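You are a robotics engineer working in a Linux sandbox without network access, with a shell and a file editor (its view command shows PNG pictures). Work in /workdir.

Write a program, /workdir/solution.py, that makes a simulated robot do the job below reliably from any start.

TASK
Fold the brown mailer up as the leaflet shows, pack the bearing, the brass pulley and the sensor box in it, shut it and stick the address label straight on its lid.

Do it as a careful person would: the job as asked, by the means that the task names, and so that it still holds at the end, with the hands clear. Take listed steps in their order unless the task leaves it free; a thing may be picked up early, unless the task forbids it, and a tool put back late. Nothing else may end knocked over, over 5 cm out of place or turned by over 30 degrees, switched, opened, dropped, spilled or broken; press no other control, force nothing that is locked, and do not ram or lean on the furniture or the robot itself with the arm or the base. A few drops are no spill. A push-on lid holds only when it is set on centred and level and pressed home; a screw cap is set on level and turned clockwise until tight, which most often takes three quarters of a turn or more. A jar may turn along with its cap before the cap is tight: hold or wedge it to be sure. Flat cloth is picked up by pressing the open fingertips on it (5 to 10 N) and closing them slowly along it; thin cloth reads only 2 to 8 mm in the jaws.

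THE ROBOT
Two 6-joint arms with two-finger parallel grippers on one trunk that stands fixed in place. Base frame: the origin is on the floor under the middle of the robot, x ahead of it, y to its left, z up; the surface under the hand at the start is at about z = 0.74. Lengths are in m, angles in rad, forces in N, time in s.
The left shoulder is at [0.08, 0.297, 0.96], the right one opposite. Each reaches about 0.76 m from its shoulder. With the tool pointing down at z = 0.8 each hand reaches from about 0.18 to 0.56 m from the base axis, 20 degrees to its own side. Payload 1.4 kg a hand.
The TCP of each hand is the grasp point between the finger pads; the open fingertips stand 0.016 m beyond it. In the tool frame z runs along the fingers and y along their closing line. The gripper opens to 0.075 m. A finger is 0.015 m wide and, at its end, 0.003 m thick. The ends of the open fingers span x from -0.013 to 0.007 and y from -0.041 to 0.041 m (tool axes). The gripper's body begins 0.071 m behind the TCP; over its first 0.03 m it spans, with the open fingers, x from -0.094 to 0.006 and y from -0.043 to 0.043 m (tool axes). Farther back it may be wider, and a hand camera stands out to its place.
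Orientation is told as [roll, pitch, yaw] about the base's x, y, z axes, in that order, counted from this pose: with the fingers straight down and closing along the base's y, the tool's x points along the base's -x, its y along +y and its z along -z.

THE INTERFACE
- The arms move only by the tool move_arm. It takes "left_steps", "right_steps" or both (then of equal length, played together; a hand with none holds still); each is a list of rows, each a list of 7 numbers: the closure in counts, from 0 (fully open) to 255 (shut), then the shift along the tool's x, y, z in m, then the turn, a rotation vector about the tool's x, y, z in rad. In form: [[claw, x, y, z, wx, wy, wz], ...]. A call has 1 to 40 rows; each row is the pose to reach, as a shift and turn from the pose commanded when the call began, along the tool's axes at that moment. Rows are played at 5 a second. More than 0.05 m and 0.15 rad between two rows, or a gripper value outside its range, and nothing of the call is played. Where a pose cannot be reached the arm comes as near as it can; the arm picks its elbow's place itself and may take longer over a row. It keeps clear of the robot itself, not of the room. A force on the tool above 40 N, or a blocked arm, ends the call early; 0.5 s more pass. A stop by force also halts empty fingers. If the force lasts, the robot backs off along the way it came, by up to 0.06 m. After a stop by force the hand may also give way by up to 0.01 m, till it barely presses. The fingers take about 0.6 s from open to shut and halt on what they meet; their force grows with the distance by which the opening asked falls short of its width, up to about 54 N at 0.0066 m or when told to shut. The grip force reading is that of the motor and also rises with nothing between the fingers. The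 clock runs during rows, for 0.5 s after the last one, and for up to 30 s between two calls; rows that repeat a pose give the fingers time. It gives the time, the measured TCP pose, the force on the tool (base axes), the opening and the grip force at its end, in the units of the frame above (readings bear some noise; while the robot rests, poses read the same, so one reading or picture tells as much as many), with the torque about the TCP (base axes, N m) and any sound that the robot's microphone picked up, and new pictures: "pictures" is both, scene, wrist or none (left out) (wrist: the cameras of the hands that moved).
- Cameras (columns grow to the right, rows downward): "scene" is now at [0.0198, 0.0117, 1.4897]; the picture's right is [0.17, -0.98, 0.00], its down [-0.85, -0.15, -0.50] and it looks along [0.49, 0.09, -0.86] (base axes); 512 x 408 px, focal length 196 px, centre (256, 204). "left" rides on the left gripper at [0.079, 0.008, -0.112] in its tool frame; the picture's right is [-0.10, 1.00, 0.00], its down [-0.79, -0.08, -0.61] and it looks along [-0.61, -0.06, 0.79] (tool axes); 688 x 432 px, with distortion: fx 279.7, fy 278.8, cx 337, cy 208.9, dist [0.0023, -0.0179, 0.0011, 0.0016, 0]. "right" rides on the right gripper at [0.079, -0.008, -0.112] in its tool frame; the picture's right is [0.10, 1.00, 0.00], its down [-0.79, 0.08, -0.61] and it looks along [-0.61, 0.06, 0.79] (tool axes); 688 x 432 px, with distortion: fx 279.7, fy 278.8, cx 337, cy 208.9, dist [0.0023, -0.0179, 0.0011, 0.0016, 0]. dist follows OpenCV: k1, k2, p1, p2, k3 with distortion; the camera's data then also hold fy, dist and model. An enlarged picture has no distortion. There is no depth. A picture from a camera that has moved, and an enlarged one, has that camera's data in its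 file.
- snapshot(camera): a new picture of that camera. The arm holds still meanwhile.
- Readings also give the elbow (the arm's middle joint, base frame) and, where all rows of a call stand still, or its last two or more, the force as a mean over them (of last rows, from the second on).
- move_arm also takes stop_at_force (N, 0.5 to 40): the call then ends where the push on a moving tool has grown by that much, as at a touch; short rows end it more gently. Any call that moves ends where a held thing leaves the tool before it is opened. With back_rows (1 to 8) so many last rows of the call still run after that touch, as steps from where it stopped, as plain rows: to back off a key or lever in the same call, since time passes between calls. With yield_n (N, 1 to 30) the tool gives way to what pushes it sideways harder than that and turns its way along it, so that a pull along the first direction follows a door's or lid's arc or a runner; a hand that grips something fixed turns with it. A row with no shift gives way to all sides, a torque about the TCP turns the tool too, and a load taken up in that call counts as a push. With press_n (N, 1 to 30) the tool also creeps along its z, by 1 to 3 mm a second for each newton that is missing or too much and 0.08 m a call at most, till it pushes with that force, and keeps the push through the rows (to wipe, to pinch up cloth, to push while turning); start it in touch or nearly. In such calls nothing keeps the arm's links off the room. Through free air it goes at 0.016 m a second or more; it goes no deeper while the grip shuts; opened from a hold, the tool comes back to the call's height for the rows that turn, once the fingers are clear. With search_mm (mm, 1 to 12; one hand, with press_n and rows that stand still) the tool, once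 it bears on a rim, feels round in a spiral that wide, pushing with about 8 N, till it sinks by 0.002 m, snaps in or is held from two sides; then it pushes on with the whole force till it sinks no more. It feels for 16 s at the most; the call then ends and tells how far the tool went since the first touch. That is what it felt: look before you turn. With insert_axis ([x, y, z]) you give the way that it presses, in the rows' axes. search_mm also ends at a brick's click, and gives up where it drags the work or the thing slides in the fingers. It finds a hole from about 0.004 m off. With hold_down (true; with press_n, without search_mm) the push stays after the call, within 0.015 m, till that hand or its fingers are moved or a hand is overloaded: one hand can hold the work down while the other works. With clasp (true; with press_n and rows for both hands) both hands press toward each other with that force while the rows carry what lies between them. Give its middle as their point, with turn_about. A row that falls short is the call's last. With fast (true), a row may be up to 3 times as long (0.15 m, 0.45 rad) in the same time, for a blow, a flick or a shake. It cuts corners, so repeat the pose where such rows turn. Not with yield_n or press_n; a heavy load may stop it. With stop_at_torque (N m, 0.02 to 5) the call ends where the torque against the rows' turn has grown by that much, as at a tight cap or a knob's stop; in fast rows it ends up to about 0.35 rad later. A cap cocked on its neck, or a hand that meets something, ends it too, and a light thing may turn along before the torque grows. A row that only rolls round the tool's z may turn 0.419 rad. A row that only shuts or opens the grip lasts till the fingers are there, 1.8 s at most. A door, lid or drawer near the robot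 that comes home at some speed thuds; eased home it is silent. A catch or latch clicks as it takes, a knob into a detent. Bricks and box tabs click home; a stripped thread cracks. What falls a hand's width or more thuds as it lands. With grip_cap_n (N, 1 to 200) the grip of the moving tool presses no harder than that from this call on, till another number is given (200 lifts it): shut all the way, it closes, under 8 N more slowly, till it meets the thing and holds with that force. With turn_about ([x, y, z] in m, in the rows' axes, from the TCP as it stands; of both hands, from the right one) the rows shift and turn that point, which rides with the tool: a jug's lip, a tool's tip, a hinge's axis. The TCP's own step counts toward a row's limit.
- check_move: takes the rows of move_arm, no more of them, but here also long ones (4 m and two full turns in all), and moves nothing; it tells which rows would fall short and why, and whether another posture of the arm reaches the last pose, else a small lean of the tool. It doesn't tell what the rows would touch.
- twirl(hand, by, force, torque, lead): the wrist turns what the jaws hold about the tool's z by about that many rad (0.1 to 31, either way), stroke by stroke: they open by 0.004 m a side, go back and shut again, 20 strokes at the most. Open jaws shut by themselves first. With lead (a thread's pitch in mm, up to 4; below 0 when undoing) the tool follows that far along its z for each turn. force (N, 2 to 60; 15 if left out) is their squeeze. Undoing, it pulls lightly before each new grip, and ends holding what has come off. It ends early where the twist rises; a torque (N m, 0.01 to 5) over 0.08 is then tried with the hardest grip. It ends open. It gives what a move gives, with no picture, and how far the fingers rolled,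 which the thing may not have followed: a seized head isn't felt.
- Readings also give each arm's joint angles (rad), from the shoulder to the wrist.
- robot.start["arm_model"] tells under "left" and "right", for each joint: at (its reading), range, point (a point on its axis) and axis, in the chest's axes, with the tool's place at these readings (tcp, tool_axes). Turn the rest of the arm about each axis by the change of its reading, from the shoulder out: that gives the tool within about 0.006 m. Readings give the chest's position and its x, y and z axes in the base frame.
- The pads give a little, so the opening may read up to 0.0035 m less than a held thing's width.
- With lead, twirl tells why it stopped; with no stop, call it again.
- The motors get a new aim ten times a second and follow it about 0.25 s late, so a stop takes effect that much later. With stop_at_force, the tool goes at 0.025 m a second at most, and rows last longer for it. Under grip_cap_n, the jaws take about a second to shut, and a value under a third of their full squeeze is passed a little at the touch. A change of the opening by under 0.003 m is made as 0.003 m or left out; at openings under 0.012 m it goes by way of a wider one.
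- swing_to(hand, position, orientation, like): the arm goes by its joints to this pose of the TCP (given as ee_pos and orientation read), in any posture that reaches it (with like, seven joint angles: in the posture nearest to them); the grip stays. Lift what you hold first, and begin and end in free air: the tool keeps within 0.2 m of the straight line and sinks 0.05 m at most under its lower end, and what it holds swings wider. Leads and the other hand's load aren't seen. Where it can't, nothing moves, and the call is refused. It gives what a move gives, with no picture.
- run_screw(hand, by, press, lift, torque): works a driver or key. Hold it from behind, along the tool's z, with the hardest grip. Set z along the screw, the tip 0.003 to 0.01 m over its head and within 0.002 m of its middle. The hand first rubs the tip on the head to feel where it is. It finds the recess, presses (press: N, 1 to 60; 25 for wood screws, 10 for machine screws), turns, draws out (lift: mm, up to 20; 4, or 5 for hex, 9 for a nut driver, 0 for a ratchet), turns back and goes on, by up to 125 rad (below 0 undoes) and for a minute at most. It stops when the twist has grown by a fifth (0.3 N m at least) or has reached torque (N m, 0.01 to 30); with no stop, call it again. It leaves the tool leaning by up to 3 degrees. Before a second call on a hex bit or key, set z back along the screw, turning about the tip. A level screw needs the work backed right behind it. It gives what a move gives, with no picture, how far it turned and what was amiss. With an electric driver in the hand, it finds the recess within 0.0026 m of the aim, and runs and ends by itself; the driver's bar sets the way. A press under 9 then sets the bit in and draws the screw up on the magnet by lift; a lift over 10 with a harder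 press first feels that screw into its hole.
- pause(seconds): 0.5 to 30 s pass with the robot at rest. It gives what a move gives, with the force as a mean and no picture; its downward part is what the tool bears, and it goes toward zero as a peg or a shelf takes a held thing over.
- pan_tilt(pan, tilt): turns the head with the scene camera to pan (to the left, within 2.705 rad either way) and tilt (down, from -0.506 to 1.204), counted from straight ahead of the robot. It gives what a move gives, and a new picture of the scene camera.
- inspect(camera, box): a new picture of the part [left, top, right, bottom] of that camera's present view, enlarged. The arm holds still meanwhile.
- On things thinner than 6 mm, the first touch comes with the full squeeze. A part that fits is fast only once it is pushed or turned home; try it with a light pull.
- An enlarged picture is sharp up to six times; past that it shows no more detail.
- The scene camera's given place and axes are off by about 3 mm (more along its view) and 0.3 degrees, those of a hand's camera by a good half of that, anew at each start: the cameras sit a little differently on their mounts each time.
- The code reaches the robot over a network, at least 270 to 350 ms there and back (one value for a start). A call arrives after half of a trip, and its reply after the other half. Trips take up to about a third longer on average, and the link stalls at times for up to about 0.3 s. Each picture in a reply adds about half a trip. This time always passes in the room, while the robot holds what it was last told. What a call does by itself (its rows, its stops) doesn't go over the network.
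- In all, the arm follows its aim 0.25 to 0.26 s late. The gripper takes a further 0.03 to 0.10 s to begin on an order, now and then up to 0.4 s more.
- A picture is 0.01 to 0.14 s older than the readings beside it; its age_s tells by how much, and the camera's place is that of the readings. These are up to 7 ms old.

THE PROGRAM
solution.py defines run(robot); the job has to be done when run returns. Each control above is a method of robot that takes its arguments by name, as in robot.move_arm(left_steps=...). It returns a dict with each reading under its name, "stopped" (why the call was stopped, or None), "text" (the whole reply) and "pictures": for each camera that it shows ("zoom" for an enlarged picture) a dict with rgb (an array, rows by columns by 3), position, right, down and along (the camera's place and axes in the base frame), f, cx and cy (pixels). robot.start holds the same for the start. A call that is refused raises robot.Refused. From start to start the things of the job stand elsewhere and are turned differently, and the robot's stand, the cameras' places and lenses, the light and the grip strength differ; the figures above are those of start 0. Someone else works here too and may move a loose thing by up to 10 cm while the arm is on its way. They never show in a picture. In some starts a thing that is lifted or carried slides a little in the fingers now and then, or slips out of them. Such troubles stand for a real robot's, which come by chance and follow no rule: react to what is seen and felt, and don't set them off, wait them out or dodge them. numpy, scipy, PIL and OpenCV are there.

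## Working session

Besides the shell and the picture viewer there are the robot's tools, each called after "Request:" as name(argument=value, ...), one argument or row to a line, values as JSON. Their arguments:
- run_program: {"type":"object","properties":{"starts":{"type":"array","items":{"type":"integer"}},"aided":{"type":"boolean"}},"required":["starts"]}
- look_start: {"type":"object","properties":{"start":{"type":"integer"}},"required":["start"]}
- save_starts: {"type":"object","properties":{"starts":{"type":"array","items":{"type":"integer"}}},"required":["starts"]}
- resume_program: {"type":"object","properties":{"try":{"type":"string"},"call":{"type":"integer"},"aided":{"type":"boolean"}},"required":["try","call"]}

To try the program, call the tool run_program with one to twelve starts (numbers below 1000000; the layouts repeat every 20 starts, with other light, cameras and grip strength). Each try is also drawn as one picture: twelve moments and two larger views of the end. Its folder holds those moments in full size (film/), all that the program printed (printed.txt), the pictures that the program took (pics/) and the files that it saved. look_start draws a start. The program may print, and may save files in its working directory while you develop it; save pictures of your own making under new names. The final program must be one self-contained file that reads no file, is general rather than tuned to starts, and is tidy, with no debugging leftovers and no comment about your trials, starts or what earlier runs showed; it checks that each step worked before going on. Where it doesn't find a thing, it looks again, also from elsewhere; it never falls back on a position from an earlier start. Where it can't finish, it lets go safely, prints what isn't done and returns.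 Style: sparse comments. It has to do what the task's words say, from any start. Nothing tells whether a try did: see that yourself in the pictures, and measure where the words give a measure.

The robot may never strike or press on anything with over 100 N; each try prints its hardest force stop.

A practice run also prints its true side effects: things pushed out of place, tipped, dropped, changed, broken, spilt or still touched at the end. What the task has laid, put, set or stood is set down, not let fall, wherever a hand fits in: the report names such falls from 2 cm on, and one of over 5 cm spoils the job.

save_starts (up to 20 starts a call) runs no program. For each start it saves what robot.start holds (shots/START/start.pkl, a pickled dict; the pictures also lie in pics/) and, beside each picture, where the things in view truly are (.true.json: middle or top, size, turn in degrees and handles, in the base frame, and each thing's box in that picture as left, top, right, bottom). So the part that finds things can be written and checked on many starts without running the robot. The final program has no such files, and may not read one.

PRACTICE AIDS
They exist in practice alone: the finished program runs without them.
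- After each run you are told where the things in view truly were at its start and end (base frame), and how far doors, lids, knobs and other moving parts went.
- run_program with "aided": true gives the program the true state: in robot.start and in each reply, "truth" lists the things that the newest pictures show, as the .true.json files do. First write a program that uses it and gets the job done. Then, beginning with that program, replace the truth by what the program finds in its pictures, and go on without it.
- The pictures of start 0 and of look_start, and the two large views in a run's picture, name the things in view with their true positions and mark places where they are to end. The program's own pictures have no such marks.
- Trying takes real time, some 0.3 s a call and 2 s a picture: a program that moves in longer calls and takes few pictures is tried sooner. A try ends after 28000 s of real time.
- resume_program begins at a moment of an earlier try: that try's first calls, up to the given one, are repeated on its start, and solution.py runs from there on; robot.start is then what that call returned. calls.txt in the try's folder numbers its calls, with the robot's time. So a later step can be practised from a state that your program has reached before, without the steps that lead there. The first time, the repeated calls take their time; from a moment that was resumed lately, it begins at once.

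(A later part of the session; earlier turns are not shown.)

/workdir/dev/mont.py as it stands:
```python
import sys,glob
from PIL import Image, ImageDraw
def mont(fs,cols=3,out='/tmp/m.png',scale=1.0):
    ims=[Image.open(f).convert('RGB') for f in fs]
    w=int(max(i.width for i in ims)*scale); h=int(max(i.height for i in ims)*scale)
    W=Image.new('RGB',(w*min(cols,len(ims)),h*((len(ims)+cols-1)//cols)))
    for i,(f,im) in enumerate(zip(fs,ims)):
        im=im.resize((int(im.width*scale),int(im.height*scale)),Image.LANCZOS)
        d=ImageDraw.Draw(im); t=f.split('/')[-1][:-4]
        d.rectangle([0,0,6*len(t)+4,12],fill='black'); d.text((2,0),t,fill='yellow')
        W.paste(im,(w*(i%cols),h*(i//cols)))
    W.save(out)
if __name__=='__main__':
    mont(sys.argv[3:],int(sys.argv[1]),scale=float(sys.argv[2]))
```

```bash
cd /workdir && wc -l src/* && cat src/e_job.py
```

```text
   278 src/a_core.py
   376 src/b_see.py
   524 src/c_fold.py
   210 src/d_pack.py
    96 src/e1.py
    86 src/e2.py
   102 src/e3.py
    88 src/e4.py
   174 src/e5.py
    26 src/e6.py
    27 src/e7.py
    24 src/e8.py
    15 src/e9.py
   669 src/e_job.py
    16 src/f_run.py
   138 src/x_dbg.py
  2849 total


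# ---------------------------------------------------------------- the job

STANDING = {'front': 76, 'back': 86}
FORMED = {'front': 90, 'back': 89, 'front ear': 90, 'back ear': 90, 'outer': 90, 'top': 90, 'inner': 90}
SURE = {'bearing': 0.68, 'pulley': 0.73, 'sensor box': 0.68, 'label': 0.75}


class Job(Folder):
    def __init__(self, robot):
        super().__init__(Arms(robot), None)
        self.robot, self.cal = robot, Calibration(self.arms)
        self.folds, self.things, self.slack = {}, {}, 0.0

    def travel(self, ends, height=0.11, **options):
        solids = self.solids(*SHAPES) + self.standing() if 'label' in self.things else []
        self.arms.go({h: route(h, self.arms.aim[h], a, height, solids) + [a] for h, a in ends.items()}, 0.047, 0.143, **options)
        self.arms.reseat(*ends)

    def solids(self, *but):
        label = self.things['label']
        return [self.leaflet, Solid(label.at(0, 31), label.yaw, (60, 70), 0, 76)] + [
            self.things[name] for name in SHAPES if name in self.things and name not in but]

    # ---- looking

    def look(self, *free, guesses=({},)):
        """Finds the mailer again, trying each guess at its folds; gives the share of its outline that was seen."""
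        view = self.eye.zoom(self.box.at(0, 30, 20), 0.24)

        def fit(guess):
            box = search_mailer(view, self.box, guess, 0.11, 30)
            folds = scan_folds(view, box, guess, free)
            if any(abs(folds[name] - guess.get(name, 0)) > 15 for name in free):
                box = search_mailer(view, self.box, folds, 0.11, 30)
                folds = scan_folds(view, box, folds, free)
            return fit_mailer(view, box, folds, free)

        box, folds, seen = max((fit({**self.folds, **guess}) for guess in guesses), key=lambda f: f[2])
        self.note_look(box, folds, seen, free)
        if seen > 0.25:
            self.box, self.folds = box, folds
        return seen

    def seek(self, view, name, centre, reach, packed=False):
        turning = name not in ('bearing', 'pulley')
        place = spot(view, name, centre, reach, 0.002, np.arange(0, 360, 10 if turning else 360) * DEG, packed)[1]
        score, place = spot(view, name, place.centre, 0.008, 0.0007, place.yaw + (np.arange(-7, 8) * DEG if turning else np.zeros(1)), packed)
        return score, Part(name, place.centre, place.yaw) if name in SHAPES else place

    def search(self, names):
        """The best matches for these things on the table; one near the thing's last place is trusted more."""
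        best = dict.fromkeys(names, (0, None))
        for name in self.things.keys() & names:
            centre = self.things[name].centre
            score, place = self.seek(self.eye.zoom(centre, 0.1), name, centre, 0.02)
            best[name] = score + 0.1, place
        for x, y, radius in ((0.45, 0.24, 0.29), (0.45, -0.26, 0.29), (0.33, 0.25, 0.2), (0.6, 0.25, 0.2), (0.45, 0, 0.2), (0.42, 0.47, 0.2)):
            missing = [name for name in names if best[name][0] < SURE[name] + 0.06]
            if missing:
                view = self.eye.zoom(np.array([x, y, TABLE]), radius)
            for name in missing:
                best[name] = max(best[name], self.seek(view, name, np.array([x, y]), radius), key=lambda b: b[0])
        return best

    def find(self, *names):
        """Finds these things, if need be with the hands swung farther out of the way."""
        best = self.search(names)
        if any(best[name][0] < SURE[name] for name in names):
            self.travel(WIDE, 0.2)
            best = self.search(names)
            self.travel(PARK, 0.2)
        for name, (score, place) in best.items():
            self.note_thing(name, score, place)
            if score < SURE[name] - 0.05:
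                raise Failed(f'the {name} cannot be found')
            self.things[name] = place

    def survey(self):
        self.travel(PARK, 0.2)
        self.eye = Eye(self.robot)
        wide = self.eye.wide
        self.find_mailer()
        foot = find_leaflet(wide)
        self.leaflet = Solid(foot.at(0, 40), foot.yaw, (195, 40), 0, 300)
        self.front = table_edge(wide, np.array([0.42, 0, TABLE]), -X)[0]
        self.left = table_edge(wide, np.array([0.42, 0.3, TABLE]), Y)[1]
        self.find(*SURE)

    def calibrate(self, poses):
        """Shows the flat blank to both hand cameras; the pictures count only if it has stayed where it was."""
        A, box, shots = self.arms, self.box, []
        x, y = np.clip(box.at(0, 50)[:2], (0.33, -0.1), (0.41, 0.1))
        for dx, dy, z, yaw, lean in poses:
            aims = {h: Aim([x + dx, y + dy * s, TABLE + z], tool(-yaw * DEG * s, Y * s, lean * DEG), OPEN) for h, s in SIDE.items()}
            A.go({h: [a] for h, a in aims.items()}, 0.045, pictures='wrist')
            views = {h: View(A.reply['pictures'][h]) for h in HANDS}
            shots += [(self.cal.mount(h, view), view) for h, view in views.items()]
        self.watch_blank()
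        if np.linalg.norm(self.box.at(0, 200) - box.at(0, 200)) + np.linalg.norm(self.box.centre - box.centre) < 0.006:
            for shot in shots:
                self.cal.add(*shot, box)
            A.aim = {h: Aim(*A.pose(h), OPEN) for h in HANDS}

    def measure_arms(self):
        usual = [(0, 0.10, 0.13, 20, 9), (0, 0.13, 0.12, 70, 0), (-0.03, 0.11, 0.15, 45, 9)]
        other = [(0.02, 0.10, 0.15, 30, 0), (-0.03, 0.14, 0.13, 60, 9), (-0.04, 0.09, 0.12, 5, 9)]
        for poses in (usual, other, usual):
            self.calibrate(poses)
            if min(map(self.cal.count, HANDS)) >= 2:
                return
        raise Failed('the hand cameras do not see the flat mailer')

    # ---- making room

    def choose_places(self):
        """Where the mailer is to lie for each run of steps, and what that leaves of the table."""
        F, fixed = Folder, self.solids(*SHAPES)
        sides = {h: [(F.ears, h), (F.upright, h), (F.side_top, h), (F.side_wall, h), (F.side_down, h)] for h in HANDS}
        self.walls = Rehearsal({}, 0.075, (F.front_wall, 'right'), (F.front_over, 'right'), (F.back_wall, 'right'))
        runs = {'walls': (self.walls, 0.36, 0.03, (0, -8, 8, 16, 24)),
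                'right': (Rehearsal(STANDING, 0.085, (F.steady, 'left'), *sides['right']), 0.405, 0.03, (0,)),
                'left': (Rehearsal(STANDING, 0.085, (F.hold_side, 'right'), *sides['left']), 0.405, -0.01, (0,))}
        self.places, self.space = {}, {}
        for name, (run, *near) in runs.items():
            self.places[name], self.space[name] = run.best_place(*near, fixed, self.front, self.arms)
        self.places['lid'] = Box((0.41, 0.015), -90 * DEG)
        goal = self.places['walls'].at(*MIDDLE)
        self.pivot = max((goal + d for d in grid(0.08, 0.01).reshape(-1, 3) if (goal + d)[0] > self.front + 0.1),
                         key=lambda p: min(SWEEP + 0.01, *(s.beside(p) for s in fixed)) - np.linalg.norm(p - goal) / 10)
        path = self.blank_path(wrap(self.places['walls'].yaw - self.box.yaw), True)
        self.busy = np.vstack([moved(self.places[name], runs[name][0].cloud) for name in runs]
                              + [moved(box, rim_points({})) for box in path])

    def packing_room(self, name, parts):
        """The room for taking this part as packing needs it, with those that are packed later still there."""
        box, part, order = self.places['lid'], parts[name], list(PACKING)
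        solids = [parts[other] for other in order[order.index(name) + 1:] if other in parts] + self.solids(*SHAPES)
        space = part.grips(solids + [Solid(box.at(0, 15), box.yaw, (140, 75), 0, 260)], PACKING[name][:1])[0][0]
        return min(space, part.centre[1] - box.centre[1] - 0.2, part.distance(self.busy) - 0.015)

    def parking_spot(self, name, grip, stay):
        """A part's place out of the way, and the grip's yaw there."""
        others, options = self.solids(name), []
        for x, y in itertools.product(np.arange(max(0.3, self.front + 0.05), 0.57, 0.02), np.arange(0.3, min(self.left - 0.055, 0.47), 0.02)):
            part = Part(name, (x, y))
            free = min(min(s.beside(part.centre) for s in others) - 0.06, part.distance(self.busy) - 0.015)
            options.append((min(free, 0.025) - abs(x - {'bearing': 0.38, 'pulley': 0.44, 'sensor box': 0.5}[name]) / 15 - y / 25, x, y))
        best = (-np.inf, None, None)
        for _, x, y in sorted(options, reverse=True)[:25]:
            yaws = np.array([0, 20, -20, 45, -45, 90, -90, 180, 160, 200]) * DEG
            space, yaw = max((min(0.012, room('left', Part(name, (x, y)).grip(yaw, *grip[1:]), others)) - k / 1e4, yaw) for k, yaw in enumerate(yaws))
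            parts = {**stay, name: Part(name, (x, y), yaw)}
            best = max(best, (min([space] + [self.packing_room(n, parts) for n in parts]), parts[name], yaw), key=lambda b: b[0])
            if best[0] > 0.009:
                break
        return best[1:]

    def choose_grip(self, name, leans, askew=False):
        """The best grip on the part that the robot's body allows, and its room; if there is none, the room is below zero."""
        part, solids = self.things[name], self.solids(name) + self.standing()
        options = part.grips(solids, leans, askew)
        for space, grip in options[:12]:
            ends = [part.grip(*grip, z) for z in (0.055, 0)]
            if space > min(options[0][0], 0) - 0.003 and not self.arms.blocked('left', route('left', self.arms.aim['left'], ends[0], 0.055, solids) + ends):
                return space, grip
        return -1, options[0][1]

    def fetch(self, name, leans, askew=False):
        """Takes the part with the left hand and lifts it; gives the grip."""
        A, h, stayed = self.arms, 'left', False
        for _ in range(6):
            part = self.things[name]
            space, (yaw, *grip) = self.choose_grip(name, leans, askew)
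            self.travel({h: part.grip(yaw, *grip, 0.055), 'right': PARK['right']}, 0.055)
            A.settle(h, within=0.003, tries=1)
            score, seen = self.seek(self.cal.correct(h, View(self.robot.snapshot(camera=h)['pictures'][h])), name, part.centre, 0.035)
            self.note_thing(name, score, seen, 'space %.0f grip %s' % (space * 1000, np.round([yaw / DEG, *grip], 2)))
            turned = 0 if part.round else wrap(seen.yaw - part.yaw, np.pi)
            sure = score > 0.45 and np.linalg.norm(seen.centre - part.centre) < 0.018 and abs(turned) < 0.2
            if sure or stayed:
                a = seen.grip(yaw + turned, *grip) if sure else part.grip(yaw, *grip)
                A.go({h: [a.but(Z * 0.032)]})
                A.settle(h, tries=1)
                A.go({h: [a]}, step=0.012)
                A.settle(h, tries=1)
                A.go({h: [a.but(gap=0)] * 7}, grip_cap_n=40 if part.round else 25)
                self.note('shut', h)
                A.go({h: [a.but(Z * 0.036, gap=0)]}, step=0.012)
                A.settle(h, within=0.003)
                self.note('lifted', h)
                if self.holds(part):
                    return (yaw, *grip)
                if A.gap(h) > 0.004:
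                    A.go({h: [a.but(Z * 0.004, gap=0)] + [a.but(Z * 0.004)] * 3 + [a.but(Z * 0.06)]}, step=0.015)
            self.travel({h: PARK[h]})
            self.find(name)
            stayed = np.linalg.norm(self.things[name].centre - part.centre) < 0.005
        raise Failed(f'the {name} cannot be picked up')

    def holds(self, part):
        return -0.008 < self.arms.gap('left') - part.width < 0.004

    def standing(self):
        box, lid = Solid(self.box.centre, self.box.yaw, (90, 55), 0, 57), Solid(self.box.at(0, 53), self.box.yaw, (122, 4), 0, 210)
        return [] if self.folds.get('back', 0) < 45 else [box] if self.folds.get('lid', 0) > 60 else [box, lid]

    def park(self, name, stay):
        """Sets a part aside where packing can take it."""
        A, h = self.arms, 'left'
        grip = self.fetch(name, (15, 0, 28, 42, 52, -12, -25), True)
        part, yaw = self.parking_spot(name, grip, stay)

        def at(z, gap=0):
            return part.grip(yaw, *grip[1:3], gap, z * MM)

        self.travel({h: at(36)}, 0.04, resume=0)
        A.settle(h, within=0.003, tries=1)
        held, wide = self.holds(part), min(OPEN, part.width + 0.02)
        self.note('parked %s %s' % (np.round(part.centre[:2], 2), held), h)
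        A.go({h: [at(z) for z in (25, 14, 8, 4, 0, -3, -6, -6)] + [at(-3, wide)] * 4 + [at(20, wide), at(55, wide)]})
        self.things[name] = part

    def clear_table(self):
        for _ in range(4):
            parts = {name: self.things[name] for name in PACKING}
            stay = {name: part for name, part in parts.items() if self.packing_room(name, parts) > 0.004}
            if len(stay) == len(parts):
                return
            while len(stay) < len(parts):
                name = max((n for n in parts if n not in stay), key=lambda n: min(0.008, parts[n].grips(self.solids(n), (15, 42, -25))[0][0]) + parts[n].centre[1] / 100)
                self.park(name, stay)
                stay[name] = self.things[name]
            self.watch_blank()
            self.find(*PACKING)
            if all(np.linalg.norm(self.things[name].centre - stay[name].centre) < 0.015 for name in stay):
                return

    def blank_path(self, turn, last):
        """Places of the blank as it is turned by this much, and taken to where it is folded if that is the last turn."""
        goal = self.places['walls']
        stops = [self.box]
        if abs(turn) > 20 * DEG or not last:
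            stops += [Box(self.pivot - Box((0, 0), yaw).at(*MIDDLE), yaw) for yaw in self.box.yaw + turn * np.array([0.1, 0.9 if last else 1])]
        stops += [Box(goal.centre, self.box.yaw + turn)] if last else []
        path = [self.box]
        for a, b in zip(stops, stops[1:]):
            far = np.linalg.norm(b.at(*MIDDLE) - a.at(*MIDDLE)) + 0.16 * abs(b.yaw - a.yaw)
            path += [between(a, b, t) for t in span(0, 1, 0.06 / (far + 1e-6))[1:]]
        return path

    def best_slide(self):
        """The room, the cage and the path for the next slide of the blank; a large turn may be made in parts."""
        turn, best = wrap(self.places['walls'].yaw - self.box.yaw), (-np.inf, None, None)
        for part in [turn] + [np.sign(turn) * a * DEG for a in (95, 70, 45, 20, 0) if a * DEG < abs(turn) - 0.2]:
            path = self.blank_path(part, part == turn)
            if best[0] < 0.008 and (abs(part) > 0.3 or part == turn or np.linalg.norm(self.pivot - self.box.at(*MIDDLE)) > 0.05):
                best = max(best, (*best_cage(path, self.solids(), self.front), path), key=lambda b: b[0])
< truncated lines 277-332 >
...ce(self.box, self.solids(), self.front), self.walls.freedom(self.box, self.arms))
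        self.note('space %.0f' % (space * 1000))
        return space > min(0.008, self.space['walls'] - 0.003) - slack * MM

    def place_blank(self, slack=0):
        for attempt in range(9):
            if self.in_place(slack + 1.8 * attempt):
                self.slack = max(self.slack, slack + 1.8 * attempt)
                return
            self.slide_blank()
            self.watch_blank()
        raise Failed('the flat mailer cannot be slid into place')

    def refine_arms(self):
        """Measures the arms once more, low down where they are to work."""
        shots = len(self.cal.shots)
        for _ in range(2):
            if len(self.cal.shots) == shots:
                self.calibrate([(-0.02, 0.10, 0.07, 5, 9), (-0.04, 0.13, 0.05, 50, 22), (0.02, 0.14, 0.06, 80, 8)])
                self.place_blank(self.slack + 2)

    # ---- folding

    def stand_aside(self, *hands):
        self.arms.go({h: self.clear(h, 0.02) + [self.aside(h)] for h in hands})
        self.arms.reseat(*hands)

    def raise_front(self):
        h = 'right'
        self.travel({h: self.aside(h) for h in HANDS})
        for _ in range(8):
            if self.look('front', 'right front ear') < 0.4 or self.folds['front'] < 12 and not self.in_place(self.slack + 7):
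                self.folds = {}
                self.watch_blank()
                self.place_blank(self.slack)
                self.travel({h: self.aside(h) for h in HANDS})
                continue
            if self.folds['front'] > 55:
                self.folds['front'] = 74
                return
            if self.folds['front'] < 12:
                self.front_wall(h, self.folds['right front ear'] < 22)
                self.folds.update({'front': 25, 'right front ear': 28})
            else:
                self.front_over(h)
                self.folds['front'] = 74
            self.arms.go({h: [self.aside(h)]})
            self.arms.reseat(h)
        raise Failed('the front wall does not stay up')

    def raise_back(self):
        for _ in range(5):
            if self.back_wall('right', self.folds.get('right wing', 0) < 22):
                self.folds.update({'back': 86, 'right wing': 5})
            self.stand_aside(*HANDS)
            self.look('back', 'lid', 'right wing')
            if self.folds['back'] > 65:
                return
        raise Failed('the back wall does not stay up')

    def fold_ears(self, h):
        self.ears(h)
        self.folds.update({f'{h} front ear': 88, f'{h} back ear': 88})
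        self.stand_aside(h)
        if f'{OTHER[h]} outer' not in self.folds:
            self.look('back', 'lid', f'{h} wing')
            self.upright(h)
            self.stand_aside(h)
        self.look('back', 'lid', f'{h} wing')

    def raise_top(self, h):
        for thrust, lower in ((5.5, 0), (6.5, 3), (5, 6), (7.5, 3), (6, 9), (8.5, 6), (6.5, 12), (7.5, 9)):
            self.side_top(h, thrust, lower, self.folds.get(f'{h} top', 0))
            self.folds.update({f'{h} top': 60, f'{h} inner': 2})
            self.look(f'{h} top')
            if self.folds[f'{h} top'] > 47:
                return
        raise Failed('a side wall cannot be turned up')

    def fold_side(self, h):
        self.raise_top(h)
        standing, panels = False, (f'{h} outer', f'{h} top', f'{h} inner')
        for thrust in (5.5, 7, 4.5, 8, 6, 5):
            latched = (standing or self.side_wall(h, thrust)) and self.side_down(h)
            self.stand_aside(h)
            guesses = [(88, 90, 85)] if latched else [(75, 75, 75), (35, 65, 5), (3, 65, 5)]
            self.look(f'{h} outer', 'back', 'lid', guesses=[dict(zip(panels, guess)) for guess in guesses])
            standing = self.folds[f'{h} outer'] > 68
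            if standing and latched:
                self.folds.update(dict.fromkeys(panels, 90))
                return
            if self.folds[f'{h} outer'] < 8:
                self.look(f'{h} top')
                if self.folds[f'{h} top'] < 53:
                    self.raise_top(h)
        raise Failed('a side wall does not latch')

    def take_front(self):
        for _ in range(4):
            if self.steady('left', self.places['right']):
                self.folds['front'] = 88
                self.look('back', 'lid')
                return
            self.let_go('left')
            self.look('front', 'back', 'lid')
        raise Failed('the front wall cannot be gripped')

    def change_hands(self):
        self.let_go('left')
        self.look('back', 'lid')
        self.hold_side('right', self.places['left'])
        self.look('back', 'lid')

    def set_for_packing(self):
        self.stand_aside('left')
        self.hold_side('right', self.places['lid'])
        self.let_go('right')
        self.folds.update(FORMED)
        self.look('back', 'lid', 'left outer', 'right outer')

    # ---- packing

    def stow(self, name):
        """Takes the held part into the mailer and sets it down there; False if it has slipped on the way."""
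        A, h, part = self.arms, 'left', self.things[name]
        lean, entry, *path, end = PACKING[name]

        def at(place, z, gap=0):
            return Part(name, self.box.at(*place)).grip(self.box.yaw + np.pi / 2, lean, 0, gap, CARD + z * MM)

        self.travel({h: at((-215, entry[1] - 18), 34)}, 0.04, resume=0)
        self.note('beside', h)
        if not self.holds(part):
            return False
        self.look('lid')
        A.go({h: [at((-170, entry[1] - 18), 74), at((entry[0] - 20, entry[1] - 14), 74), at(entry, 66)]}, step=0.025, resume=0)
        A.settle(h)
        self.note('over', h)
        if not self.holds(part):
            return False
        A.go({h: [at(entry, 12)]}, step=0.012)
        A.settle(h)
        A.go({h: [at(place, 12) for place in (*path, end, end)]}, step=0.008)
        self.note('there', h)
        A.go({h: [at(end, z) for z in (7, 3, 0, -3, -5, -5)]})
        self.note('down', h)
        wide = part.width + 0.008
        way = [at(end, -4, wide)] * 4 + [at(end, 14, wide), at((end[0] * 0.7, end[1] - 14), 40, wide), at((end[0] * 0.6, min(end[1], 0) - 30), 80, wide)]
        A.go({h: way}, step=0.015)
        return True

    def in_mailer(self, place):
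        return (abs((place.centre - self.box.centre) @ self.box.R)[:2] < (0.075, 0.045)).all()

    def packed(self, name, centre, reach, least):
        score, place = self.seek(self.eye.zoom(self.box.at(0, 0, 20), 0.12), name, centre, reach, True)
        self.note_thing(name, score, place, 'at %s' % np.round((place.centre - self.box.centre) @ self.box.R / MM)[:2])
        return score > least and self.in_mailer(place)

    def pack(self, name):
        lean, *_, end = PACKING[name]
        for _ in range(4):
            if self.choose_grip(name, [lean])[0] < -0.001:
                self.park(name, {other: self.things[other] for other in PACKING if other in self.things and other != name})
                self.travel(PARK)
                self.find(name)
            self.fetch(name, [lean])
            kept = self.stow(name)
            self.travel({'left': PARK['left']}, 0.07)
            self.look('lid')
            if kept and self.packed(name, self.box.at(*end), 0.02, 0.38):
                break
            try:
                self.find(name)
            except Failed:
                if kept or self.packed(name, self.box.centre, 0.06, 0.46):
                    break
                raise
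            if self.in_mailer(self.things[name]):
                break
        else:
            raise Failed(f'the {name} cannot be packed')
        del self.things[name]

    # ---- the lid and the label

    def fold_wings(self):
        """One hand holds the lid while the other folds a wing; the left one ends holding the lid through its wing."""
        self.travel({h: self.aside(h) for h in HANDS})
        self.hold_lid('left')
        self.note('lid held', 'left')
        wider = 1
        for _ in range(4):
            wider += -5 if self.first_wing('right', wider) else 7
            self.folds.update({'right wing': 85, 'lid': 0})
            self.look('right wing')
            if self.folds['right wing'] > 45:
                break
        else:
            raise Failed('a wing of the lid does not fold')
        self.hold_flap('right')
        self.open_by_wing('left')
        wider = 1
        for _ in range(6):
            layers = self.last_wing('left', wider)
            if layers == 2:
                return self.free_flap('right')
            wider += -5 if layers else 7
            self.look('lid', 'left wing')
            self.hold_flap('right')
        raise Failed('a wing of the lid does not fold')

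    def lid_angle(self, h):
        """Looks at the lid from the side with a hand camera."""
        a = self.aim(h, (170, -10, 85), (90, 30, 0), 75)
        self.arms.go({h: [a.but(Z * 0.05), a, a]}, pictures='wrist')
        view = self.cal.correct(h, View(self.arms.reply['pictures'][h]))
        folds = scan_folds(view, self.box, self.folds, ['lid'])
        box, folds, seen = fit_mailer(view, self.box, folds, ['lid'])
        self.note_look(box, folds, seen, ['lid'])
        return folds['lid']

    def close_lid(self):
        h = 'right'
        self.shut(h)
        self.folds.update({'lid': 90, 'flap': 90, 'left wing': 90, 'right wing': 90})
        for least in (86, 80, 78):
            self.stand_aside(h)
            self.look()
            if self.lid_angle(h) >= least:
                return
            self.stand_aside(h)
            self.press_lid(h)
        raise Failed('the lid does not stay shut')

    def take_label(self):
        A, h = self.arms, 'right'

        def at(slope, back=0.0):
            a = on_label(label.at(0, -28, 74.5), label.v, slope, 28)
            return a.but(-a.R[:, 2] * back)

        label = None
        for _ in range(3):
            self.travel(PARK)
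            self.find('label')
            stayed, label = label and np.linalg.norm(label.centre - self.things['label'].centre) < 0.003, self.things['label']
            solids = self.standing() + [self.leaflet, Solid(label.at(0, 47), label.yaw, (60, 54), 0, 75)]
            slope = max(range(10, 46, 5), key=lambda t: min(0.006, room(h, at(t), solids), room(h, at(t, 0.035), solids)) - abs(t - 20) / 1e4)
            self.note('slope %d room %.0f' % (slope, 1000 * room(h, at(slope, 0.035), solids)))
            self.travel({h: at(slope, 0.035)}, 0.1)
            A.settle(h)
            score, seen = self.seek(self.eye.zoom(label.centre, 0.1), 'label', label.centre, 0.012)
            self.note_thing('label', score, seen)
            if stayed or score > 0.5 and np.linalg.norm(seen.centre - label.centre) < 0.004:
                break
        A.go({h: [at(slope)]}, step=0.012)
        A.settle(h)
        self.note('at label', h)
        held = at(slope).but(gap=0)
        A.go({h: [held] * 6}, grip_cap_n=20)
        A.go({h: [held.but(Z * 0.015)]}, step=0.005)
        A.go({h: [held.but(Z * 0.06 - label.v * 0.02)]}, step=0.01)
        self.note('label up', h)

    def lay_label(self):
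        """Lays the label's far end on the lid, pins it there and draws the fingers off; False if the jaws came empty."""
        A, h, o, way = self.arms, 'right', 'left', self.box.v
        far = self.box.at(18, 41, 54)

        def at(slope, gap=0, back=0):
            a = on_label(far + 0.069 * (np.sin(slope * DEG) * Z - np.cos(slope * DEG) * way) - way * back * MM, way, 24, gap)
            return a.but(-a.R[:, 1] * gap * MM / 2)

        self.travel({h: at(29).but(Z * 0.04)}, 0.12)
        A.go({h: [at(29).but(Z * 0.014)]})
        A.settle(h)
        view = self.eye.zoom(self.box.at(0, 0, 54), 0.1)
        bare = np.percentile(view.plan(view.brown, self.box.at(18, 24, 75), 0.008, 0.002), 25)
        self.note('bare %.2f' % bare)
        if bare > 0.6:
            return False
        A.go({h: [at(29), at(20), at(12), at(12)]}, step=0.005)
        self.note('label down', h)
        pin = self.aim(o, (-18, 22, 54), (90, 33, -5))
        self.travel({o: self.aim(o, (170, 45, 130), (90, 33, -5))})
        A.go({o: [pin.but(Z * z * MM) for z in (60, 22, 11, 7, 3.5, 0)] + [pin.but(push=-Z * f) for f in (1, 2, 4, 10)]})
        A.go({h: [at(12, 12)] * 4 + [at(12, 12, 40)]}, step=0.005)
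        self.note('label free', h, o)
        A.go({h: [at(12, 12, 45).but(self.box.u * 0.13 + Z * 0.03)]})
        self.travel({h: PARK[h].but(gap=0.012)})
        return True

    def rub_label(self):
        h, way = 'left', []
        for u, vs in ((-18, (22, 0, -16, -30)), (-1, (-30, -10, 12, 34)), (-35, (34, 12, -10, -30))):
            for v in vs:
                a = self.aim(h, (u, v, 54), (90, 30, -5))
                way += [a.but(Z * z * MM) for z in (12, 6, 2)] + [a.but(push=-Z * f) for f in (1.5, 3.5, 6, 0)] + [a.but(Z * 0.012)]
        self.arms.go({h: self.clear(h, 0.012) + way})
        self.travel(PARK)
        self.look()
        score, place = self.seek(self.eye.zoom(self.box.at(0, 0, 54), 0.12), 'stuck label', self.box.centre, 0.06)
        self.note_thing('stuck label', score, place, 'at %s askew %.1f' % (np.round((place.centre - self.box.centre) @ self.box.R / MM)[:2], wrap(place.yaw - self.box.yaw) / DEG))
        if score < 0.5:
            raise Failed('the label is not seen on the lid')
        if abs(wrap(place.yaw - self.box.yaw, np.pi / 2)) > 8 * DEG:
            raise Failed('the label has stuck askew')

    # ---- the steps

    def lay_out(self):
        self.survey()
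        self.measure_arms()
        self.choose_places()
        self.clear_table()
        self.place_blank()
        self.refine_arms()

    def fold_up(self):
        self.raise_front()
        self.raise_back()
        self.take_front()
        self.fold_ears('right')
        self.fold_side('right')
        self.change_hands()
        self.fold_ears('left')
        self.fold_side('left')
        self.set_for_packing()

    def shut_up(self):
        self.fold_wings()
        self.flap('right')
        self.close_lid()

    def stick_label(self):
        self.shove(Box((0.45, 0.02), -90 * DEG))
        self.look()
        for _ in range(3):
            self.take_label()
            if self.lay_label():
                return self.rub_label()
        raise Failed('the label cannot be taken')

    def give_up(self):
        """Sets down a part that is being carried, lets go and draws the hands back."""
        A = self.arms
        for h in HANDS:
            a = A.aim[h].but(push=0 * Z, twist=0 * Z)
            if a.gap == 0 and A.gap(h) > 0.032:
                A.go({h: [a, a.but(Z * (TABLE - a.p[2]))]}, step=0.005, resume=0, stop_at_force=8)
            a = A.aim[h].but(push=0 * Z, twist=0 * Z)
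            wide = a.but(gap=min(OPEN, A.gap(h) + 0.02))
            A.go({h: [a] + [wide] * 4 + [wide.but(-a.R[:, 2] * 0.06)]}, resume=0, grip_cap_n=200)
        self.travel(PARK, 0.22)
```

```bash
cd /workdir && python3 dev/mont.py 4 0.6 runs/101_start220/pics/{091,110,114,127,132,138,142,154,169,182,194,218}_zoom.png && python3 -c "
from PIL import Image; print(Image.open('/tmp/m.png').size)"
```

```text
(1228, 732)
```

```bash
cd /workdir && sed -n 1,400p src/c_fold.py
```

```text
# ---------------------------------------------------------------- folding

def polar(angle):
    return np.array([np.cos(angle * DEG), np.sin(angle * DEG)])


def span(a, b, step):
    return np.linspace(a, b, int(np.ceil(abs(b - a) / step)) + 1)


def blend(t, keys):
    return np.array([np.interp(t, list(keys), column) for column in zip(*keys.values())])


class Folder:
    """Folds the mailer. Places are in mm: toward the hand's own side, toward the lid, and up."""

    def __init__(self, arms, box):
        self.arms, self.box = arms, box
        self.rise = {h: 0.0 for h in HANDS}

    def axes(self, h):
        return self.box.R * [-SIDE[h], 1, 1]

    def place(self, h, at, R, gap, push, finger):
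        """The aim that puts the middle of the fingertips, or the tip toward `finger`, at this place."""
        M = self.axes(h)
        lever = np.zeros(3) if finger is None else R[:, 1] * np.sign(R[:, 1] @ M @ finger) * gap * MM / 2
        p = self.box.centre + M @ at * MM + Z * self.rise[h]
        return Aim(p - lever, R, gap * MM, M @ push, np.cross(lever, M @ push))

    def aim(self, h, at, pose, gap=0, push=(0, 0, 0), finger=None):
        """pose: the camera's turn from the front to the hand's own side, then the leans to that side and the front."""
        yaw, out, front = np.array(pose) * DEG
        lean = self.axes(h) @ [np.tan(out), 1e-9 - np.tan(front), 0]
        R = tool(self.box.yaw + np.pi / 2 - SIDE[h] * yaw, lean, np.arctan(np.linalg.norm(lean)))
        corner = max(4 * R[2, 0], -6 * R[2, 0]) + 2.5 * abs(R[2, 1])
        return self.place(h, at + corner * Z, R, gap, push, finger)

    def slanted(self, h, at, up, edge, push=(0, 0, 0), gap=0, finger=None):
        """Fingers that slant along `up`, their pads along `edge` and the camera away from it."""
        M, up = self.axes(h), unit(up)
        x = M @ unit((up @ edge) * up - edge)
        return self.place(h, at, np.column_stack([x, np.cross(x, M @ up), -M @ up]), gap, push, finger)

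    def touched(self, h, sunk=3):
        """Takes the height at which the fingertip bears as the true one."""
        a = self.arms.aim[h]
        self.rise[h] += np.clip(self.arms.pose(h)[0][2] - a.p[2] - sunk * MM - 0.1 * MM * a.push[2], -8 * MM, 8 * MM)

    def hold(self, h, u, v, pose, force=18):
        a = self.aim(h, (u, v, 2.6), pose)
        return [a.but(Z * z * MM) for z in (70, 22, 11, 7, 3.5, 0)] + [a.but(push=-Z * f) for f in (1, 2, 4, force)]

    def land(self, h, at, pose, gap=0, finger=None):
        a = self.aim(h, (*at, 0), pose, gap, finger=finger)
        return ([a.but(Z * z * MM) for z in (70, 22, 11, 7, 3.5, 0, -3)]
                + [self.aim(h, (*at, -3), pose, gap, (0, 0, -f), finger) for f in (1, 2, 4)])

    def clear(self, h, by=0.07):
        a = self.arms.aim[h].but(push=0 * Z, twist=0 * Z)
        return [a, a.but(Z * by)]

    def pry(self, h, hinge, length, pose, thrust, lift, angle):
        """Presses a pad on the edge of a flat panel and turns the panel up by friction."""
        A = self.arms
        hinge = np.array([*hinge, 0.0])

        def at(t, out=0.0, push=(0, 0), spin=(0, 0)):
            c, s = polar(t)
            radial, across = s * Z + c * X, c * Z - s * X
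            f = -push[0] * X - push[1] * Z - spin[0] * radial + spin[1] * across
            return self.aim(h, hinge + (length + out) * radial, pose, 70, f, X)

        def turning(angles):
            return [at(t, spin=(thrust * (1 - t / 300), lift * min(1, 0.15 + t / 12))) for t in angles]

        first = 390 / length
        for attempt in range(5):
            if attempt:
                A.go({h: [at(12), at(12, 11)] + self.land(h, (hinge + (length + 11) * X)[:2], pose, 70, X)[2:]})
            self.touched(h)
            way = [at(0, s, (f, 5)) for s, f in ((10, 1), (10, 2), (8, 3), (4, 3.5), (0, 3.5), (0, 4.5))]
            way += [at(0, 0, (f, 5)) for f in span(5.5, max(5.5, thrust), 2)]
            way += [at(0, 0, (thrust, down)) for down in (3, 1, 0)]
            A.go({h: way + turning(first * np.array([0.12, 0.37, 0.62, 1]))})
            self.note('edge', h, OTHER[h])
            if (at(0).p - A.pose(h)[0]) @ self.axes(h) @ X < 0.022:
                break
        return turning(span(1.6 * first, angle, 0.9 * first)), [at(angle - 8, spin=(thrust / 3, lift / 3)), at(angle - 15, 2), at(angle - 15, 14)]

    def pinch(self, h, grip, wide, force):
        """Comes from the side to a panel that has been turned up a little, and shuts the jaws on it."""
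        side, under = self.axes(h) @ X, grip.R[:, 1] * SIDE[h]
        way = [grip.but(side * u * MM + Z * z * MM - under * 0.008, gap=wide * MM + 0.016)
               for u, z in ((36, 30), (36, 8), (34, 0), (22, 0), (10, 0))]
        self.arms.go({h: way + [grip.but(gap=wide * MM)] + [grip] * 5}, grip_cap_n=force)
        if self.arms.gap(h) > CARD / 2:
            return True
        self.arms.go({h: way[::-1]}, grip_cap_n=200)
        return False

    def on_ear(self, h, wall, push=0.0):
        """The aim for jaws that hold a front ear, with the front wall at this angle."""
        c, s = polar(wall)
        t, n = np.array([0, -c, s]), np.array([0, s, c])
        up = unit([0.64 - 0.12 * s, 0.2, 0.75])
        w = unit(up - (up @ t) * t)
        return self.slanted(h, (85, -51.5, 1.3) + 36 * t + 17 * w, up, -t, push * (n - 0.5 * X))

    def front_wall(self, h, flat=True):
        """Turns up an ear, if it is still flat, and lifts the front wall by it."""
        A, o = self.arms, OTHER[h]
        pose = (-5, 4, 0)
        A.go({h: [self.aside(h)] + (self.land(h, (144, -72), pose, 70, X) if flat else []), o: self.hold(o, 36, -24, (58, 34, -4), 21)})
        if flat:
            up, off = self.pry(h, (85, -72), 48.3, pose, 6, 3, 48)
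            A.go({h: up + up[-1:] + off})
        if not self.pinch(h, self.on_ear(h, 0), 24, 18):
            return
        self.note('ear pinched', h, o, look=(85, -70))
        way = [self.on_ear(h, t, min(7.5, t / 3)) for t in span(6, 64, 7)]
        A.go({h: way + way[-1:]})
        self.note('lifted', h, o, look=(85, -70))
        free = self.on_ear(h, 28).but(gap=0.024)
        A.go({h: [self.on_ear(h, 44, 2), self.on_ear(h, 28), free, free, free.but(-free.R[:, 2] * 0.04)]}, grip_cap_n=200)

    def on_wall(self, h, wall, gap=0, push=(0, 0), depth=24, u=72, least=72):
        """The aim for jaws astride the end of the front wall, the outer pad on its top edge."""
        t, n = np.array([0, *polar(180 - wall)]), np.array([0, *polar(90 - wall)])
        hand = np.array([0, *polar(180 - max(wall, least))])
        slant = np.interp(wall, (40, 76), (32, 41)) * DEG
        p = (u, -51.5, 1.3) + 54 * t - depth * hand - 1.3 * n * (gap > 0)
        return self.slanted(h, np.maximum(p, (0, -200, 6)), np.cos(slant) * hand + np.sin(slant) * X, -X, (0, *push), gap, -Y)

    def front_over(self, h):
        """Gets behind the front wall, pushes it up, then grips it and bends it over."""
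        A, o = self.arms, OTHER[h]
        if not A.aim[o].push.any():
            A.go({o: self.hold(o, 36, -24, (58, 34, -4), 21)})
        start = self.on_wall(h, 15, 70, least=82).but(-self.axes(h) @ Y * 0.010)
        way = [self.aim(h, (115, -75, 80), (45, 28, -2), 70), start.but(Z * 0.055), start.but(Z * 0.015), start]
        way += [self.on_wall(h, 18, 70, (2, -0.5)), self.on_wall(h, 20, 70, (5, 1))]
        for t in span(26, 76, 8):
            thrust, across = np.interp(t, (35, 70), (4.5, 0)), np.interp(t, (20, 34, 76), (1.5, 4.5, 5.5))
            push = across * polar(90 - t) - thrust * polar(180 - t)
            way.append(self.on_wall(h, t, np.interp(t, (30, 76), (70, 34)), push, np.interp(t, (35, 76), (20, 24))))
        A.go({h: way + way[-1:]})
        self.note('pushed', h, o, look=(0, -51))
        A.go({h: [self.on_wall(h, 76, 20, (4, 0)), self.on_wall(h, 78, 0, (2, -1))] + [self.on_wall(h, 80, 0, (0, -3))] * 4})
        self.note('gripped', h, o, look=(0, -51))
        A.go({o: self.clear(o, 0.03) + [self.aside(o)]})
        way = [self.on_wall(h, t, 0, (0, -5)).but(twist=-0.3 * self.box.u) for t in span(86, 144, 8)]
        A.go({h: way + way[-1:]})
        self.note('bent', h, look=(0, -51))
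        free = self.on_wall(h, 82).but(gap=0.03)
        way = [self.on_wall(h, t, 0, (0, -3)) for t in span(130, 82, 12)]
        A.go({h: way + [free, free, free.but(Z * 0.05)]})
        self.note('released', h, look=(0, -51))

    def on_wing(self, h, wall, push=(0, 0)):
        """The aim for jaws that hold a wing, with the back wall and the lid at this angle."""
        t = np.array([0, *polar(min(wall * 1.04, 141))])
        up = unit([0.66, -0.28, 0.7])
        p = np.array([77, *((51.5, 1.3) + 53 * polar(wall))]) + 58 * t + 30 * unit(up - (up @ t) * t) - 8 * up
        return self.slanted(h, p, up, t, (0, *push))

    def press_wall(self, h, wall, force=0.0, above=0.0):
        """The aim for a fingertip on the outside of the back wall, bent far over."""
        v, z = (51.5, 1.3) + 43 * polar(wall) + 1.3 * polar(wall - 90)
        return self.aim(h, (45, v, z + above), (90, 28, -15), 0, (0, *(force * polar(max(wall, 154) + 90))))

    def crease_back(self, h):
        """Presses the back wall down so far that it springs back nearly upright; this hand follows with the wing."""
        A, o = self.arms, OTHER[h]
        beside = self.aim(o, (145, 15, 65), (30, 32, -8))
        A.go({o: self.clear(o, 0.02) + [beside, self.press_wall(o, 131, 0, 35), self.press_wall(o, 131, 0, 5)]})
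        way = [(132, 1), (135, 3), (138, 5), (143, 7), (148, 9), (152, 11), (155, 13), (157, 15)] + [(158, 16.5)] * 3
        A.go({h: [self.on_wing(h, t, (0, -2)) for t, _ in way], o: [self.press_wall(o, t, f) for t, f in way]})
        self.note('wall down', h, o, look=(0, 51))
        A.go({h: [self.on_wing(h, t, (0, -2.5)) for t in (150, 143, 136, 136, 136)],
              o: [self.press_wall(o, 150, 6), self.press_wall(o, 143, 2), self.press_wall(o, 133), self.press_wall(o, 133, 0, 35), beside]})
        A.go({o: [self.aside(o)]})

    def back_wall(self, h, flat=True):
        """Turns up a wing of the lid, if it is still flat, and by it bends the back wall over; False if the jaws miss it."""
        A, o = self.arms, OTHER[h]
        pose = (-10, 6, 18)
        A.go({h: self.land(h, (133, 166), pose, 70, X)[:10 if flat else 1], o: self.clear(o, 0.04) + self.hold(o, 55, 150, (35, 24, 24))})
        if flat:
            up, off = self.pry(h, (77, 166), 45, pose, 6.5, 3.5, 55)
            A.go({h: up + up[-1:] + off})
        if not self.pinch(h, self.on_wing(h, 0), 28, 14):
            return False
        self.note('wing pinched', h, o)
        A.go({o: self.clear(o, 0.05) + self.hold(o, 40, 5, (80, 21, 3), 21)})
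        way = [self.on_wing(h, t, min(3.5, t / 6) * polar(90 + t)) for t in span(6, 74, 10)]
        A.go({h: way + [self.on_wing(h, t) for t in (62, 50, 38)]})
        A.go({o: self.clear(o, 0.06) + self.hold(o, 132, -5, (-15, 32, -6), 22)})
        self.note('moved', h, o)
        way = [self.on_wing(h, t, t / 32 * polar(np.interp(t, (0, 105, 136), (90, 195, 265)))).but(-Z * 0.004 * (t < 110))
               for t in span(50, 136, 10)]
        A.go({h: way + way[-1:]})
        self.note('wall 136', h, o, look=(0, 51))
        self.crease_back(h)
        way = [self.on_wing(h, t, (0, (90 - t) / 15)) for t in span(126, 90, 12)]
        free = way[-1].but(gap=0.03)
        A.go({h: way + [free, free, free.but(-free.R[:, 2] * 0.05)]}, grip_cap_n=200)
        self.note('released', h, o, look=(0, 51))
        return True

    def steady(self, h, box=None, depth=26, u=56):
        """Grips the front wall, slides the mailer to a new place and presses it down there; False if the jaws miss it."""
        def at(wall, gap=0, down=0):
            return self.on_wall(h, wall, gap, (0, -down), depth, u)
        A, wide = self.arms, at(73).but(gap=0.05)
        A.go({h: [self.aside(h), wide.but(Z * 0.055), wide, at(77).but(gap=0.03)] + [at(82)] * 4})
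        if A.gap(h) < CARD / 2:
            return False
        self.box = box or self.box
        A.go({h: [at(84)] * 2 + [at(86, 0, 4), at(88, 0, 16)]}, step=0.02)
        return A.gap(h) > CARD / 2

    def aside(self, h):
        return self.aim(h, (165, -20, 110), (30, 15, 8))

    def sweep(self, h, end, poses, back):
        """Sweeps an ear of the back (end 1) or front (end -1) wall through the angles that the poses are given for."""
        A, first, last = self.arms, min(poses), max(poses)

        def at(t, r=36, push=0.0):
            u, v = (85, 56 if end > 0 else 53) + r * polar(-t) + 4 * polar(90 - t)
            f = push * polar(-90 - t)
            return self.aim(h, (u, v * end, 19 if end > 0 else 14), blend(t, poses), 0, (f[0], f[1] * end, 0))

        side, start = self.axes(h) @ X, at(first, 42)
        A.go({h: [start.but(side * 0.04 + Z * 0.06), start.but(side * 0.03 + Z * 0.01), start]})
        way = [at(t, 38, max(0, t / 110, (t - 110) / 16)) for t in span(first + 20, last, 15)]
        A.go({h: way + way[-1:]})
        self.note('ear over', h, look=(85, 0))
        way = [at(t) for t in span(last - 20, back, 20)]
        A.go({h: way + [way[-1].but(side * 0.04 + Z * 0.05)]})
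        self.note('ear free', h, look=(85, 0))

    def ears(self, h):
        """Folds both ears of a side in; the back one takes two strokes, as the hand has to get round the wing."""
        self.sweep(h, 1, {-30: (5, 55, 24), 30: (0, 55, 30), 95: (-10, 58, 28)}, 65)
        self.sweep(h, -1, {-30: (55, 28, 18), 0: (55, 28, 18), 75: (75, 32, 10), 156: (82, 45, -5)}, 75)
        self.sweep(h, 1, {20: (90, 47, 43), 60: (90, 44, 34), 120: (90, 41, 26), 156: (90, 41, 30)}, 75)

    def upright(self, h):
        """Pulls the back wall upright by its ear."""
        def at(wall, gap=0, push=0, u=85):
            v, z = (51.5, 1.3) + 30 * polar(wall) + 25 * polar(wall + 90)
            return self.aim(h, (u, v, z - 3), (0, 0, 0.6 * wall - 8), gap, (0, -push / 4, -push)).but(twist=self.box.u * push / 35)
        A = self.arms
        wide = at(72, 50, u=88)
        A.go({h: [wide.but(Z * 0.06 - self.box.v * 0.02), wide.but(Z * 0.02), wide, at(72, 20)] + [at(72)] * 4}, grip_cap_n=200)
        A.go({h: [at(77, 0, 3), at(83, 0, 6), at(89, 0, 9)] + [at(94, 0, 11)] * 3})
        self.note('ear down', h, look=(85, 0))
        free = at(90, 30)
        A.go({h: [at(90, 0, 3), at(90)] + [free] * 3 + [free.but(Z * 0.05 - self.box.v * 0.03)]})
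        self.note('let go', h, look=(85, 0))

    def let_go(self, h, gap=0.03, by=0.07):
        a = self.arms.aim[h].but(push=0 * Z, twist=0 * Z)
        self.arms.go({h: [a] + [a.but(gap=gap)] * 3 + [a.but(-a.R[:, 2] * by, gap=gap), self.aside(h)]}, grip_cap_n=200)

    def side_top(self, h, thrust=5.5, lower=0, ajar=0):
        """Turns up the inner wall of a side and bends it well over; on a high arc the outer of its two creases gives."""
        A, v, pose = self.arms, -30, (-6, 6, 20)

        def at(u, z, out=6, inward=0.0, down=0.0):
            return self.aim(h, (u, v, max(z, 2)), (-6, out, 20), 70, (-inward, 0, -down), X)

        if ajar > 6:
            lower, angles = 7 + lower, span(ajar, 77, 11)
            arc = [(142, 1.3 - lower) + 58.5 * polar(t) for t in angles]
            way = [at(*arc[0] + shift) for shift in ((18, 65), (18, 15), (16, 0), (6, 0))]
            way += [at(*p, 5 + t / 13, min(2.5 + (t - ajar) / 4, np.interp(t, (45, 77), (thrust, 3.5)))) for t, p in zip(angles, arc)]
        else:
            A.go({h: self.land(h, (212, v), pose, 70, X)})
            way = self.pry(h, (125, v), 75.5, pose, thrust, 2, 24)[0]
            way += [at(187, 40 - 0.4 * lower, 8, thrust), at(180, 48 - 0.7 * lower, 10, 0.9 * thrust), at(171, 54 - lower, 11, 4), at(159, 57 - lower, 11, 3)]
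        way += [at(145, 55 - min(lower, 8), 10, 2.4), at(128, 48 - min(lower, 8) / 3, 8, 2), at(114, 42, 6, 1.8, 0.5)]
        A.go({h: way + [at(108, 36, 6, 1.8, 2)] * 2})
        self.note('top bent', h, look=(120, 0))
        A.go({h: [at(118, 52), at(140, 70), at(165, 85), self.aside(h).but(gap=OPEN)]})

    def side_wall(self, h, thrust=5.5):
        """Lifts the outer wall by its edge till it stays ajar, then gets under it; gives whether it has come upright."""
        A, pose, rise = self.arms, (0, 42, 22), self.rise[h]

        def at(u, z, push=(0, 0)):
            return self.aim(h, (u, -20, z), pose, 75, (push[0], 0, push[1]), X)

        def arc(t, radius, inward=0.0):
            across = np.interp(t, (0, 20, 35, 90), (0.5, 3, 4.3, 4)) * (1 if inward else min(1, t / 50))
            return at(*(88.3, 1.3) + radius * polar(t) + 2 * polar(t - 90), across * polar(t + 90) - inward * polar(t))

        def play(way):
            A.go({h: way + way[-1:]})
            return (A.pose(h)[0] - way[-1].p) @ self.axes(h)

        A.go({h: [at(194, 54), at(175, 22)] + self.land(h, (166, -20), pose, 75, X)[2:]})
        self.note('landed', h)
        self.touched(h)
        A.go({h: [at(166, 1), at(166, 8), at(160, 6), at(156, 2.5)]})
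        A.settle(h, tries=1)
        self.note('low', h)
        way = [at(u, 2, (-f, 0)) for u, f in ((149, 0.7), (143, 2.5), (142, thrust))]
        off = play(way + [arc(t, 54, np.interp(t, (25, 55), (thrust, 2.5))) for t in (4, 8, 14, 22, 31, 40, 48, 55)])
        self.note('side ajar', h, look=(120, 0))
        way = [at(112, 76), at(150, 85), at(190, 55), at(170, 20)] if off[0] < -0.017 else [at(128, 38), at(140, 28), at(154, 22)]
        way += [at(154, 9), at(146, 5), at(136, 5)]
        for _ in range(3):
            off = play(way + [arc(t, np.interp(t, (12, 40, 90), (41, 38, 38))) for t in span(12, 92, 10)])
            self.note('side up', h, look=(85, 0))
            near = (off < (0.014, 0.03, 0.0115)).all()
            if near or off[0] < -0.0135:
                break
            way = [at(106, 46), at(128, 38), at(144, 24), at(140, 10)]
        self.rise[h] = rise
        return near and off[0] > -0.0115

    def side_down(self, h):
        """Squeezes the inner wall down over the ears, then rolls and drags it lower till its tab clicks into the slot."""
        A = self.arms

        def at(z, out, gap, inward, down):
            return self.aim(h, (90, -20, z), (0, out, 22), gap, (-inward, 0, -down), X)

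        def rolled(roll, down, grip):
            return self.on_side(h, 0, down, 20, -roll).but(twist=SIDE[h] * self.box.v * min(1, roll / 8) * grip / 30)

        def there_and_back(most, grip):
            return ((grip, [rolled(roll, 7 + roll / 3, grip) for roll in (0, *span(0, most, 5), most, most)]),
                    (12, [rolled(roll, 5, 10) for roll in (*span(most, 0, 6), 0, 0)]))

        def strokes():
            for ridge in (0, 26, 30, 30):
                if ridge:
                    yield 200, [at(22, 8, 20, 1, 1), at(27, 22, 26, 3, 1), at(32, 40, 27, 3, 1)] + [
                        at(31, 40, 24, 2, down) for down in (3, 8, ridge, ridge, 8, 2)]
                    yield 200, [at(33, 38, 28, 3, 1), at(37, 27, 36, 3.5, 1)] + squeeze[2:]
                yield from there_and_back(20 if h == 'right' else 11, 20)
                yield from there_and_back(14 if h == 'right' else 9, 54)

        squeeze = [at(39, 34, 44, 4, 1), at(37, 27, 42, 3.5, 1), at(33, 20, 40, 3, 1.5), at(26, 10, 38, 2, 3), at(20, 2, 36, 1, 3)]
        squeeze += [at(20, 0, gap, 1, 2) for gap in (28, 20, 14)] + [rolled(0, 2, 0)] * 7
        A.clicked = False
        way = [at(43, 46, 75, 4, 0), at(42, 43, 63, 4, 0.5)] if A.aim[h].push.any() else [at(z, 25, 56, -2, 0) for z in (85, 45)]
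        A.go({h: way + [at(40, 40, 54, 4, 0.5)] + squeeze[:5]}, grip_cap_n=200)
        A.go({h: squeeze[5:]}, grip_cap_n=14)
        self.note('stroke 0', h, look=(85, 0))
        for k, (grip, way) in enumerate(strokes()):
            off = (A.pose(h)[0] - self.on_side(h, z=20).p) @ self.axes(h)
            if A.clicked or k % 6 == 0 and not (2 * CARD < A.gap(h) < 0.03 and (abs(off) < (0.02, 0.03, 0.02)).all()):
                break
            A.go({h: way}, grip_cap_n=grip)
            self.note('stroke %d' % (k + 1), h, look=(85, 0))
        A.go({h: [self.on_side(h, 0, 4, 20)] * 2}, grip_cap_n=20)
        A.go({h: [self.on_side(h, 44, 0, 20)] * 3 + [self.on_side(h, 44, z=75)]}, grip_cap_n=200)
        return A.clicked

    def on_side(self, h, gap=0, down=0, z=26, out=0):
        return self.aim(h, (85 - out / 2, -20, z), (0, out, 22), gap, (0, 0, -down))

    def hold_side(self, h, box=None):
        """Grips a finished side wall, slides the mailer to a new place and presses it down there."""
        over = [] if self.arms.aim[h].push.any() else [self.on_side(h, 30, z=70)]
        self.arms.go({h: over + [self.on_side(h, 30)] + [self.on_side(h)] * 5}, grip_cap_n=200)
        self.box = box or self.box
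        way = [self.on_side(h, 0, f).but(twist=SIDE[h] * self.box.v * f / 30) for f in (0, 0, 4, 12)]
        self.arms.go({h: way}, step=0.02)

    def by_wing(self, h, u, v, gap, push=(0, 0, 0), z=110):
        """The aim for jaws that come from the side, astride the upright lid; the left ones pass under the tuck flap."""
        up, edge = ((0.83, 0.03, 0.56), -Z) if h == 'left' else ((0.76, -0.03, 0.65), Z)
        return self.slanted(h, (u, 53 + v, z), up, edge, push, gap)

    def hold_lid(self, h):
        way = [self.aside(h), self.by_wing(h, 150, 0, 44, z=150), self.by_wing(h, 125, 0, 44), self.by_wing(h, 56, 0, 44)]
        self.arms.go({h: way + [self.by_wing(h, 56, 0, 0)] * 6 + [self.by_wing(h, 56, 0, 0, (0, 0, -7))]}, grip_cap_n=200)

    def wing(self, h, wider):
        """Sweeps a wing forward with one finger till it is inside the jaws; False if the finger gets caught behind the lid."""
        A = self.arms
        path = (145, 22, 0, 0), (111, 20, 0, 0), (110, 0, 0.5, 1), (107, -18, 1, 2), (96, -30, 1.5, 1.5), (78, -33, 2, 0), (64, -31, 2, -0.5), (52, -27, 2, 0)
        way = [self.by_wing(h, u + wider * (u > 70), v + 27 - wider * (v < -10) * (u > 70), 54, (-inward, -forward, 0)) for u, v, inward, forward in path]
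        A.go({h: [self.by_wing(h, 145, 0, 54, z=125)] + way})
        self.note('wing over', h, OTHER[h], look=(85, 50))
        if (A.pose(h)[0] - way[-1].p) @ self.box.v < 0.011:
            return True
        A.go({h: [self.by_wing(h, u, v, 54) for u, v in ((60, 25), (70, 42), (110, 49), (145, 49), (150, 10))]})
        return False

    def first_wing(self, h, wider):
```

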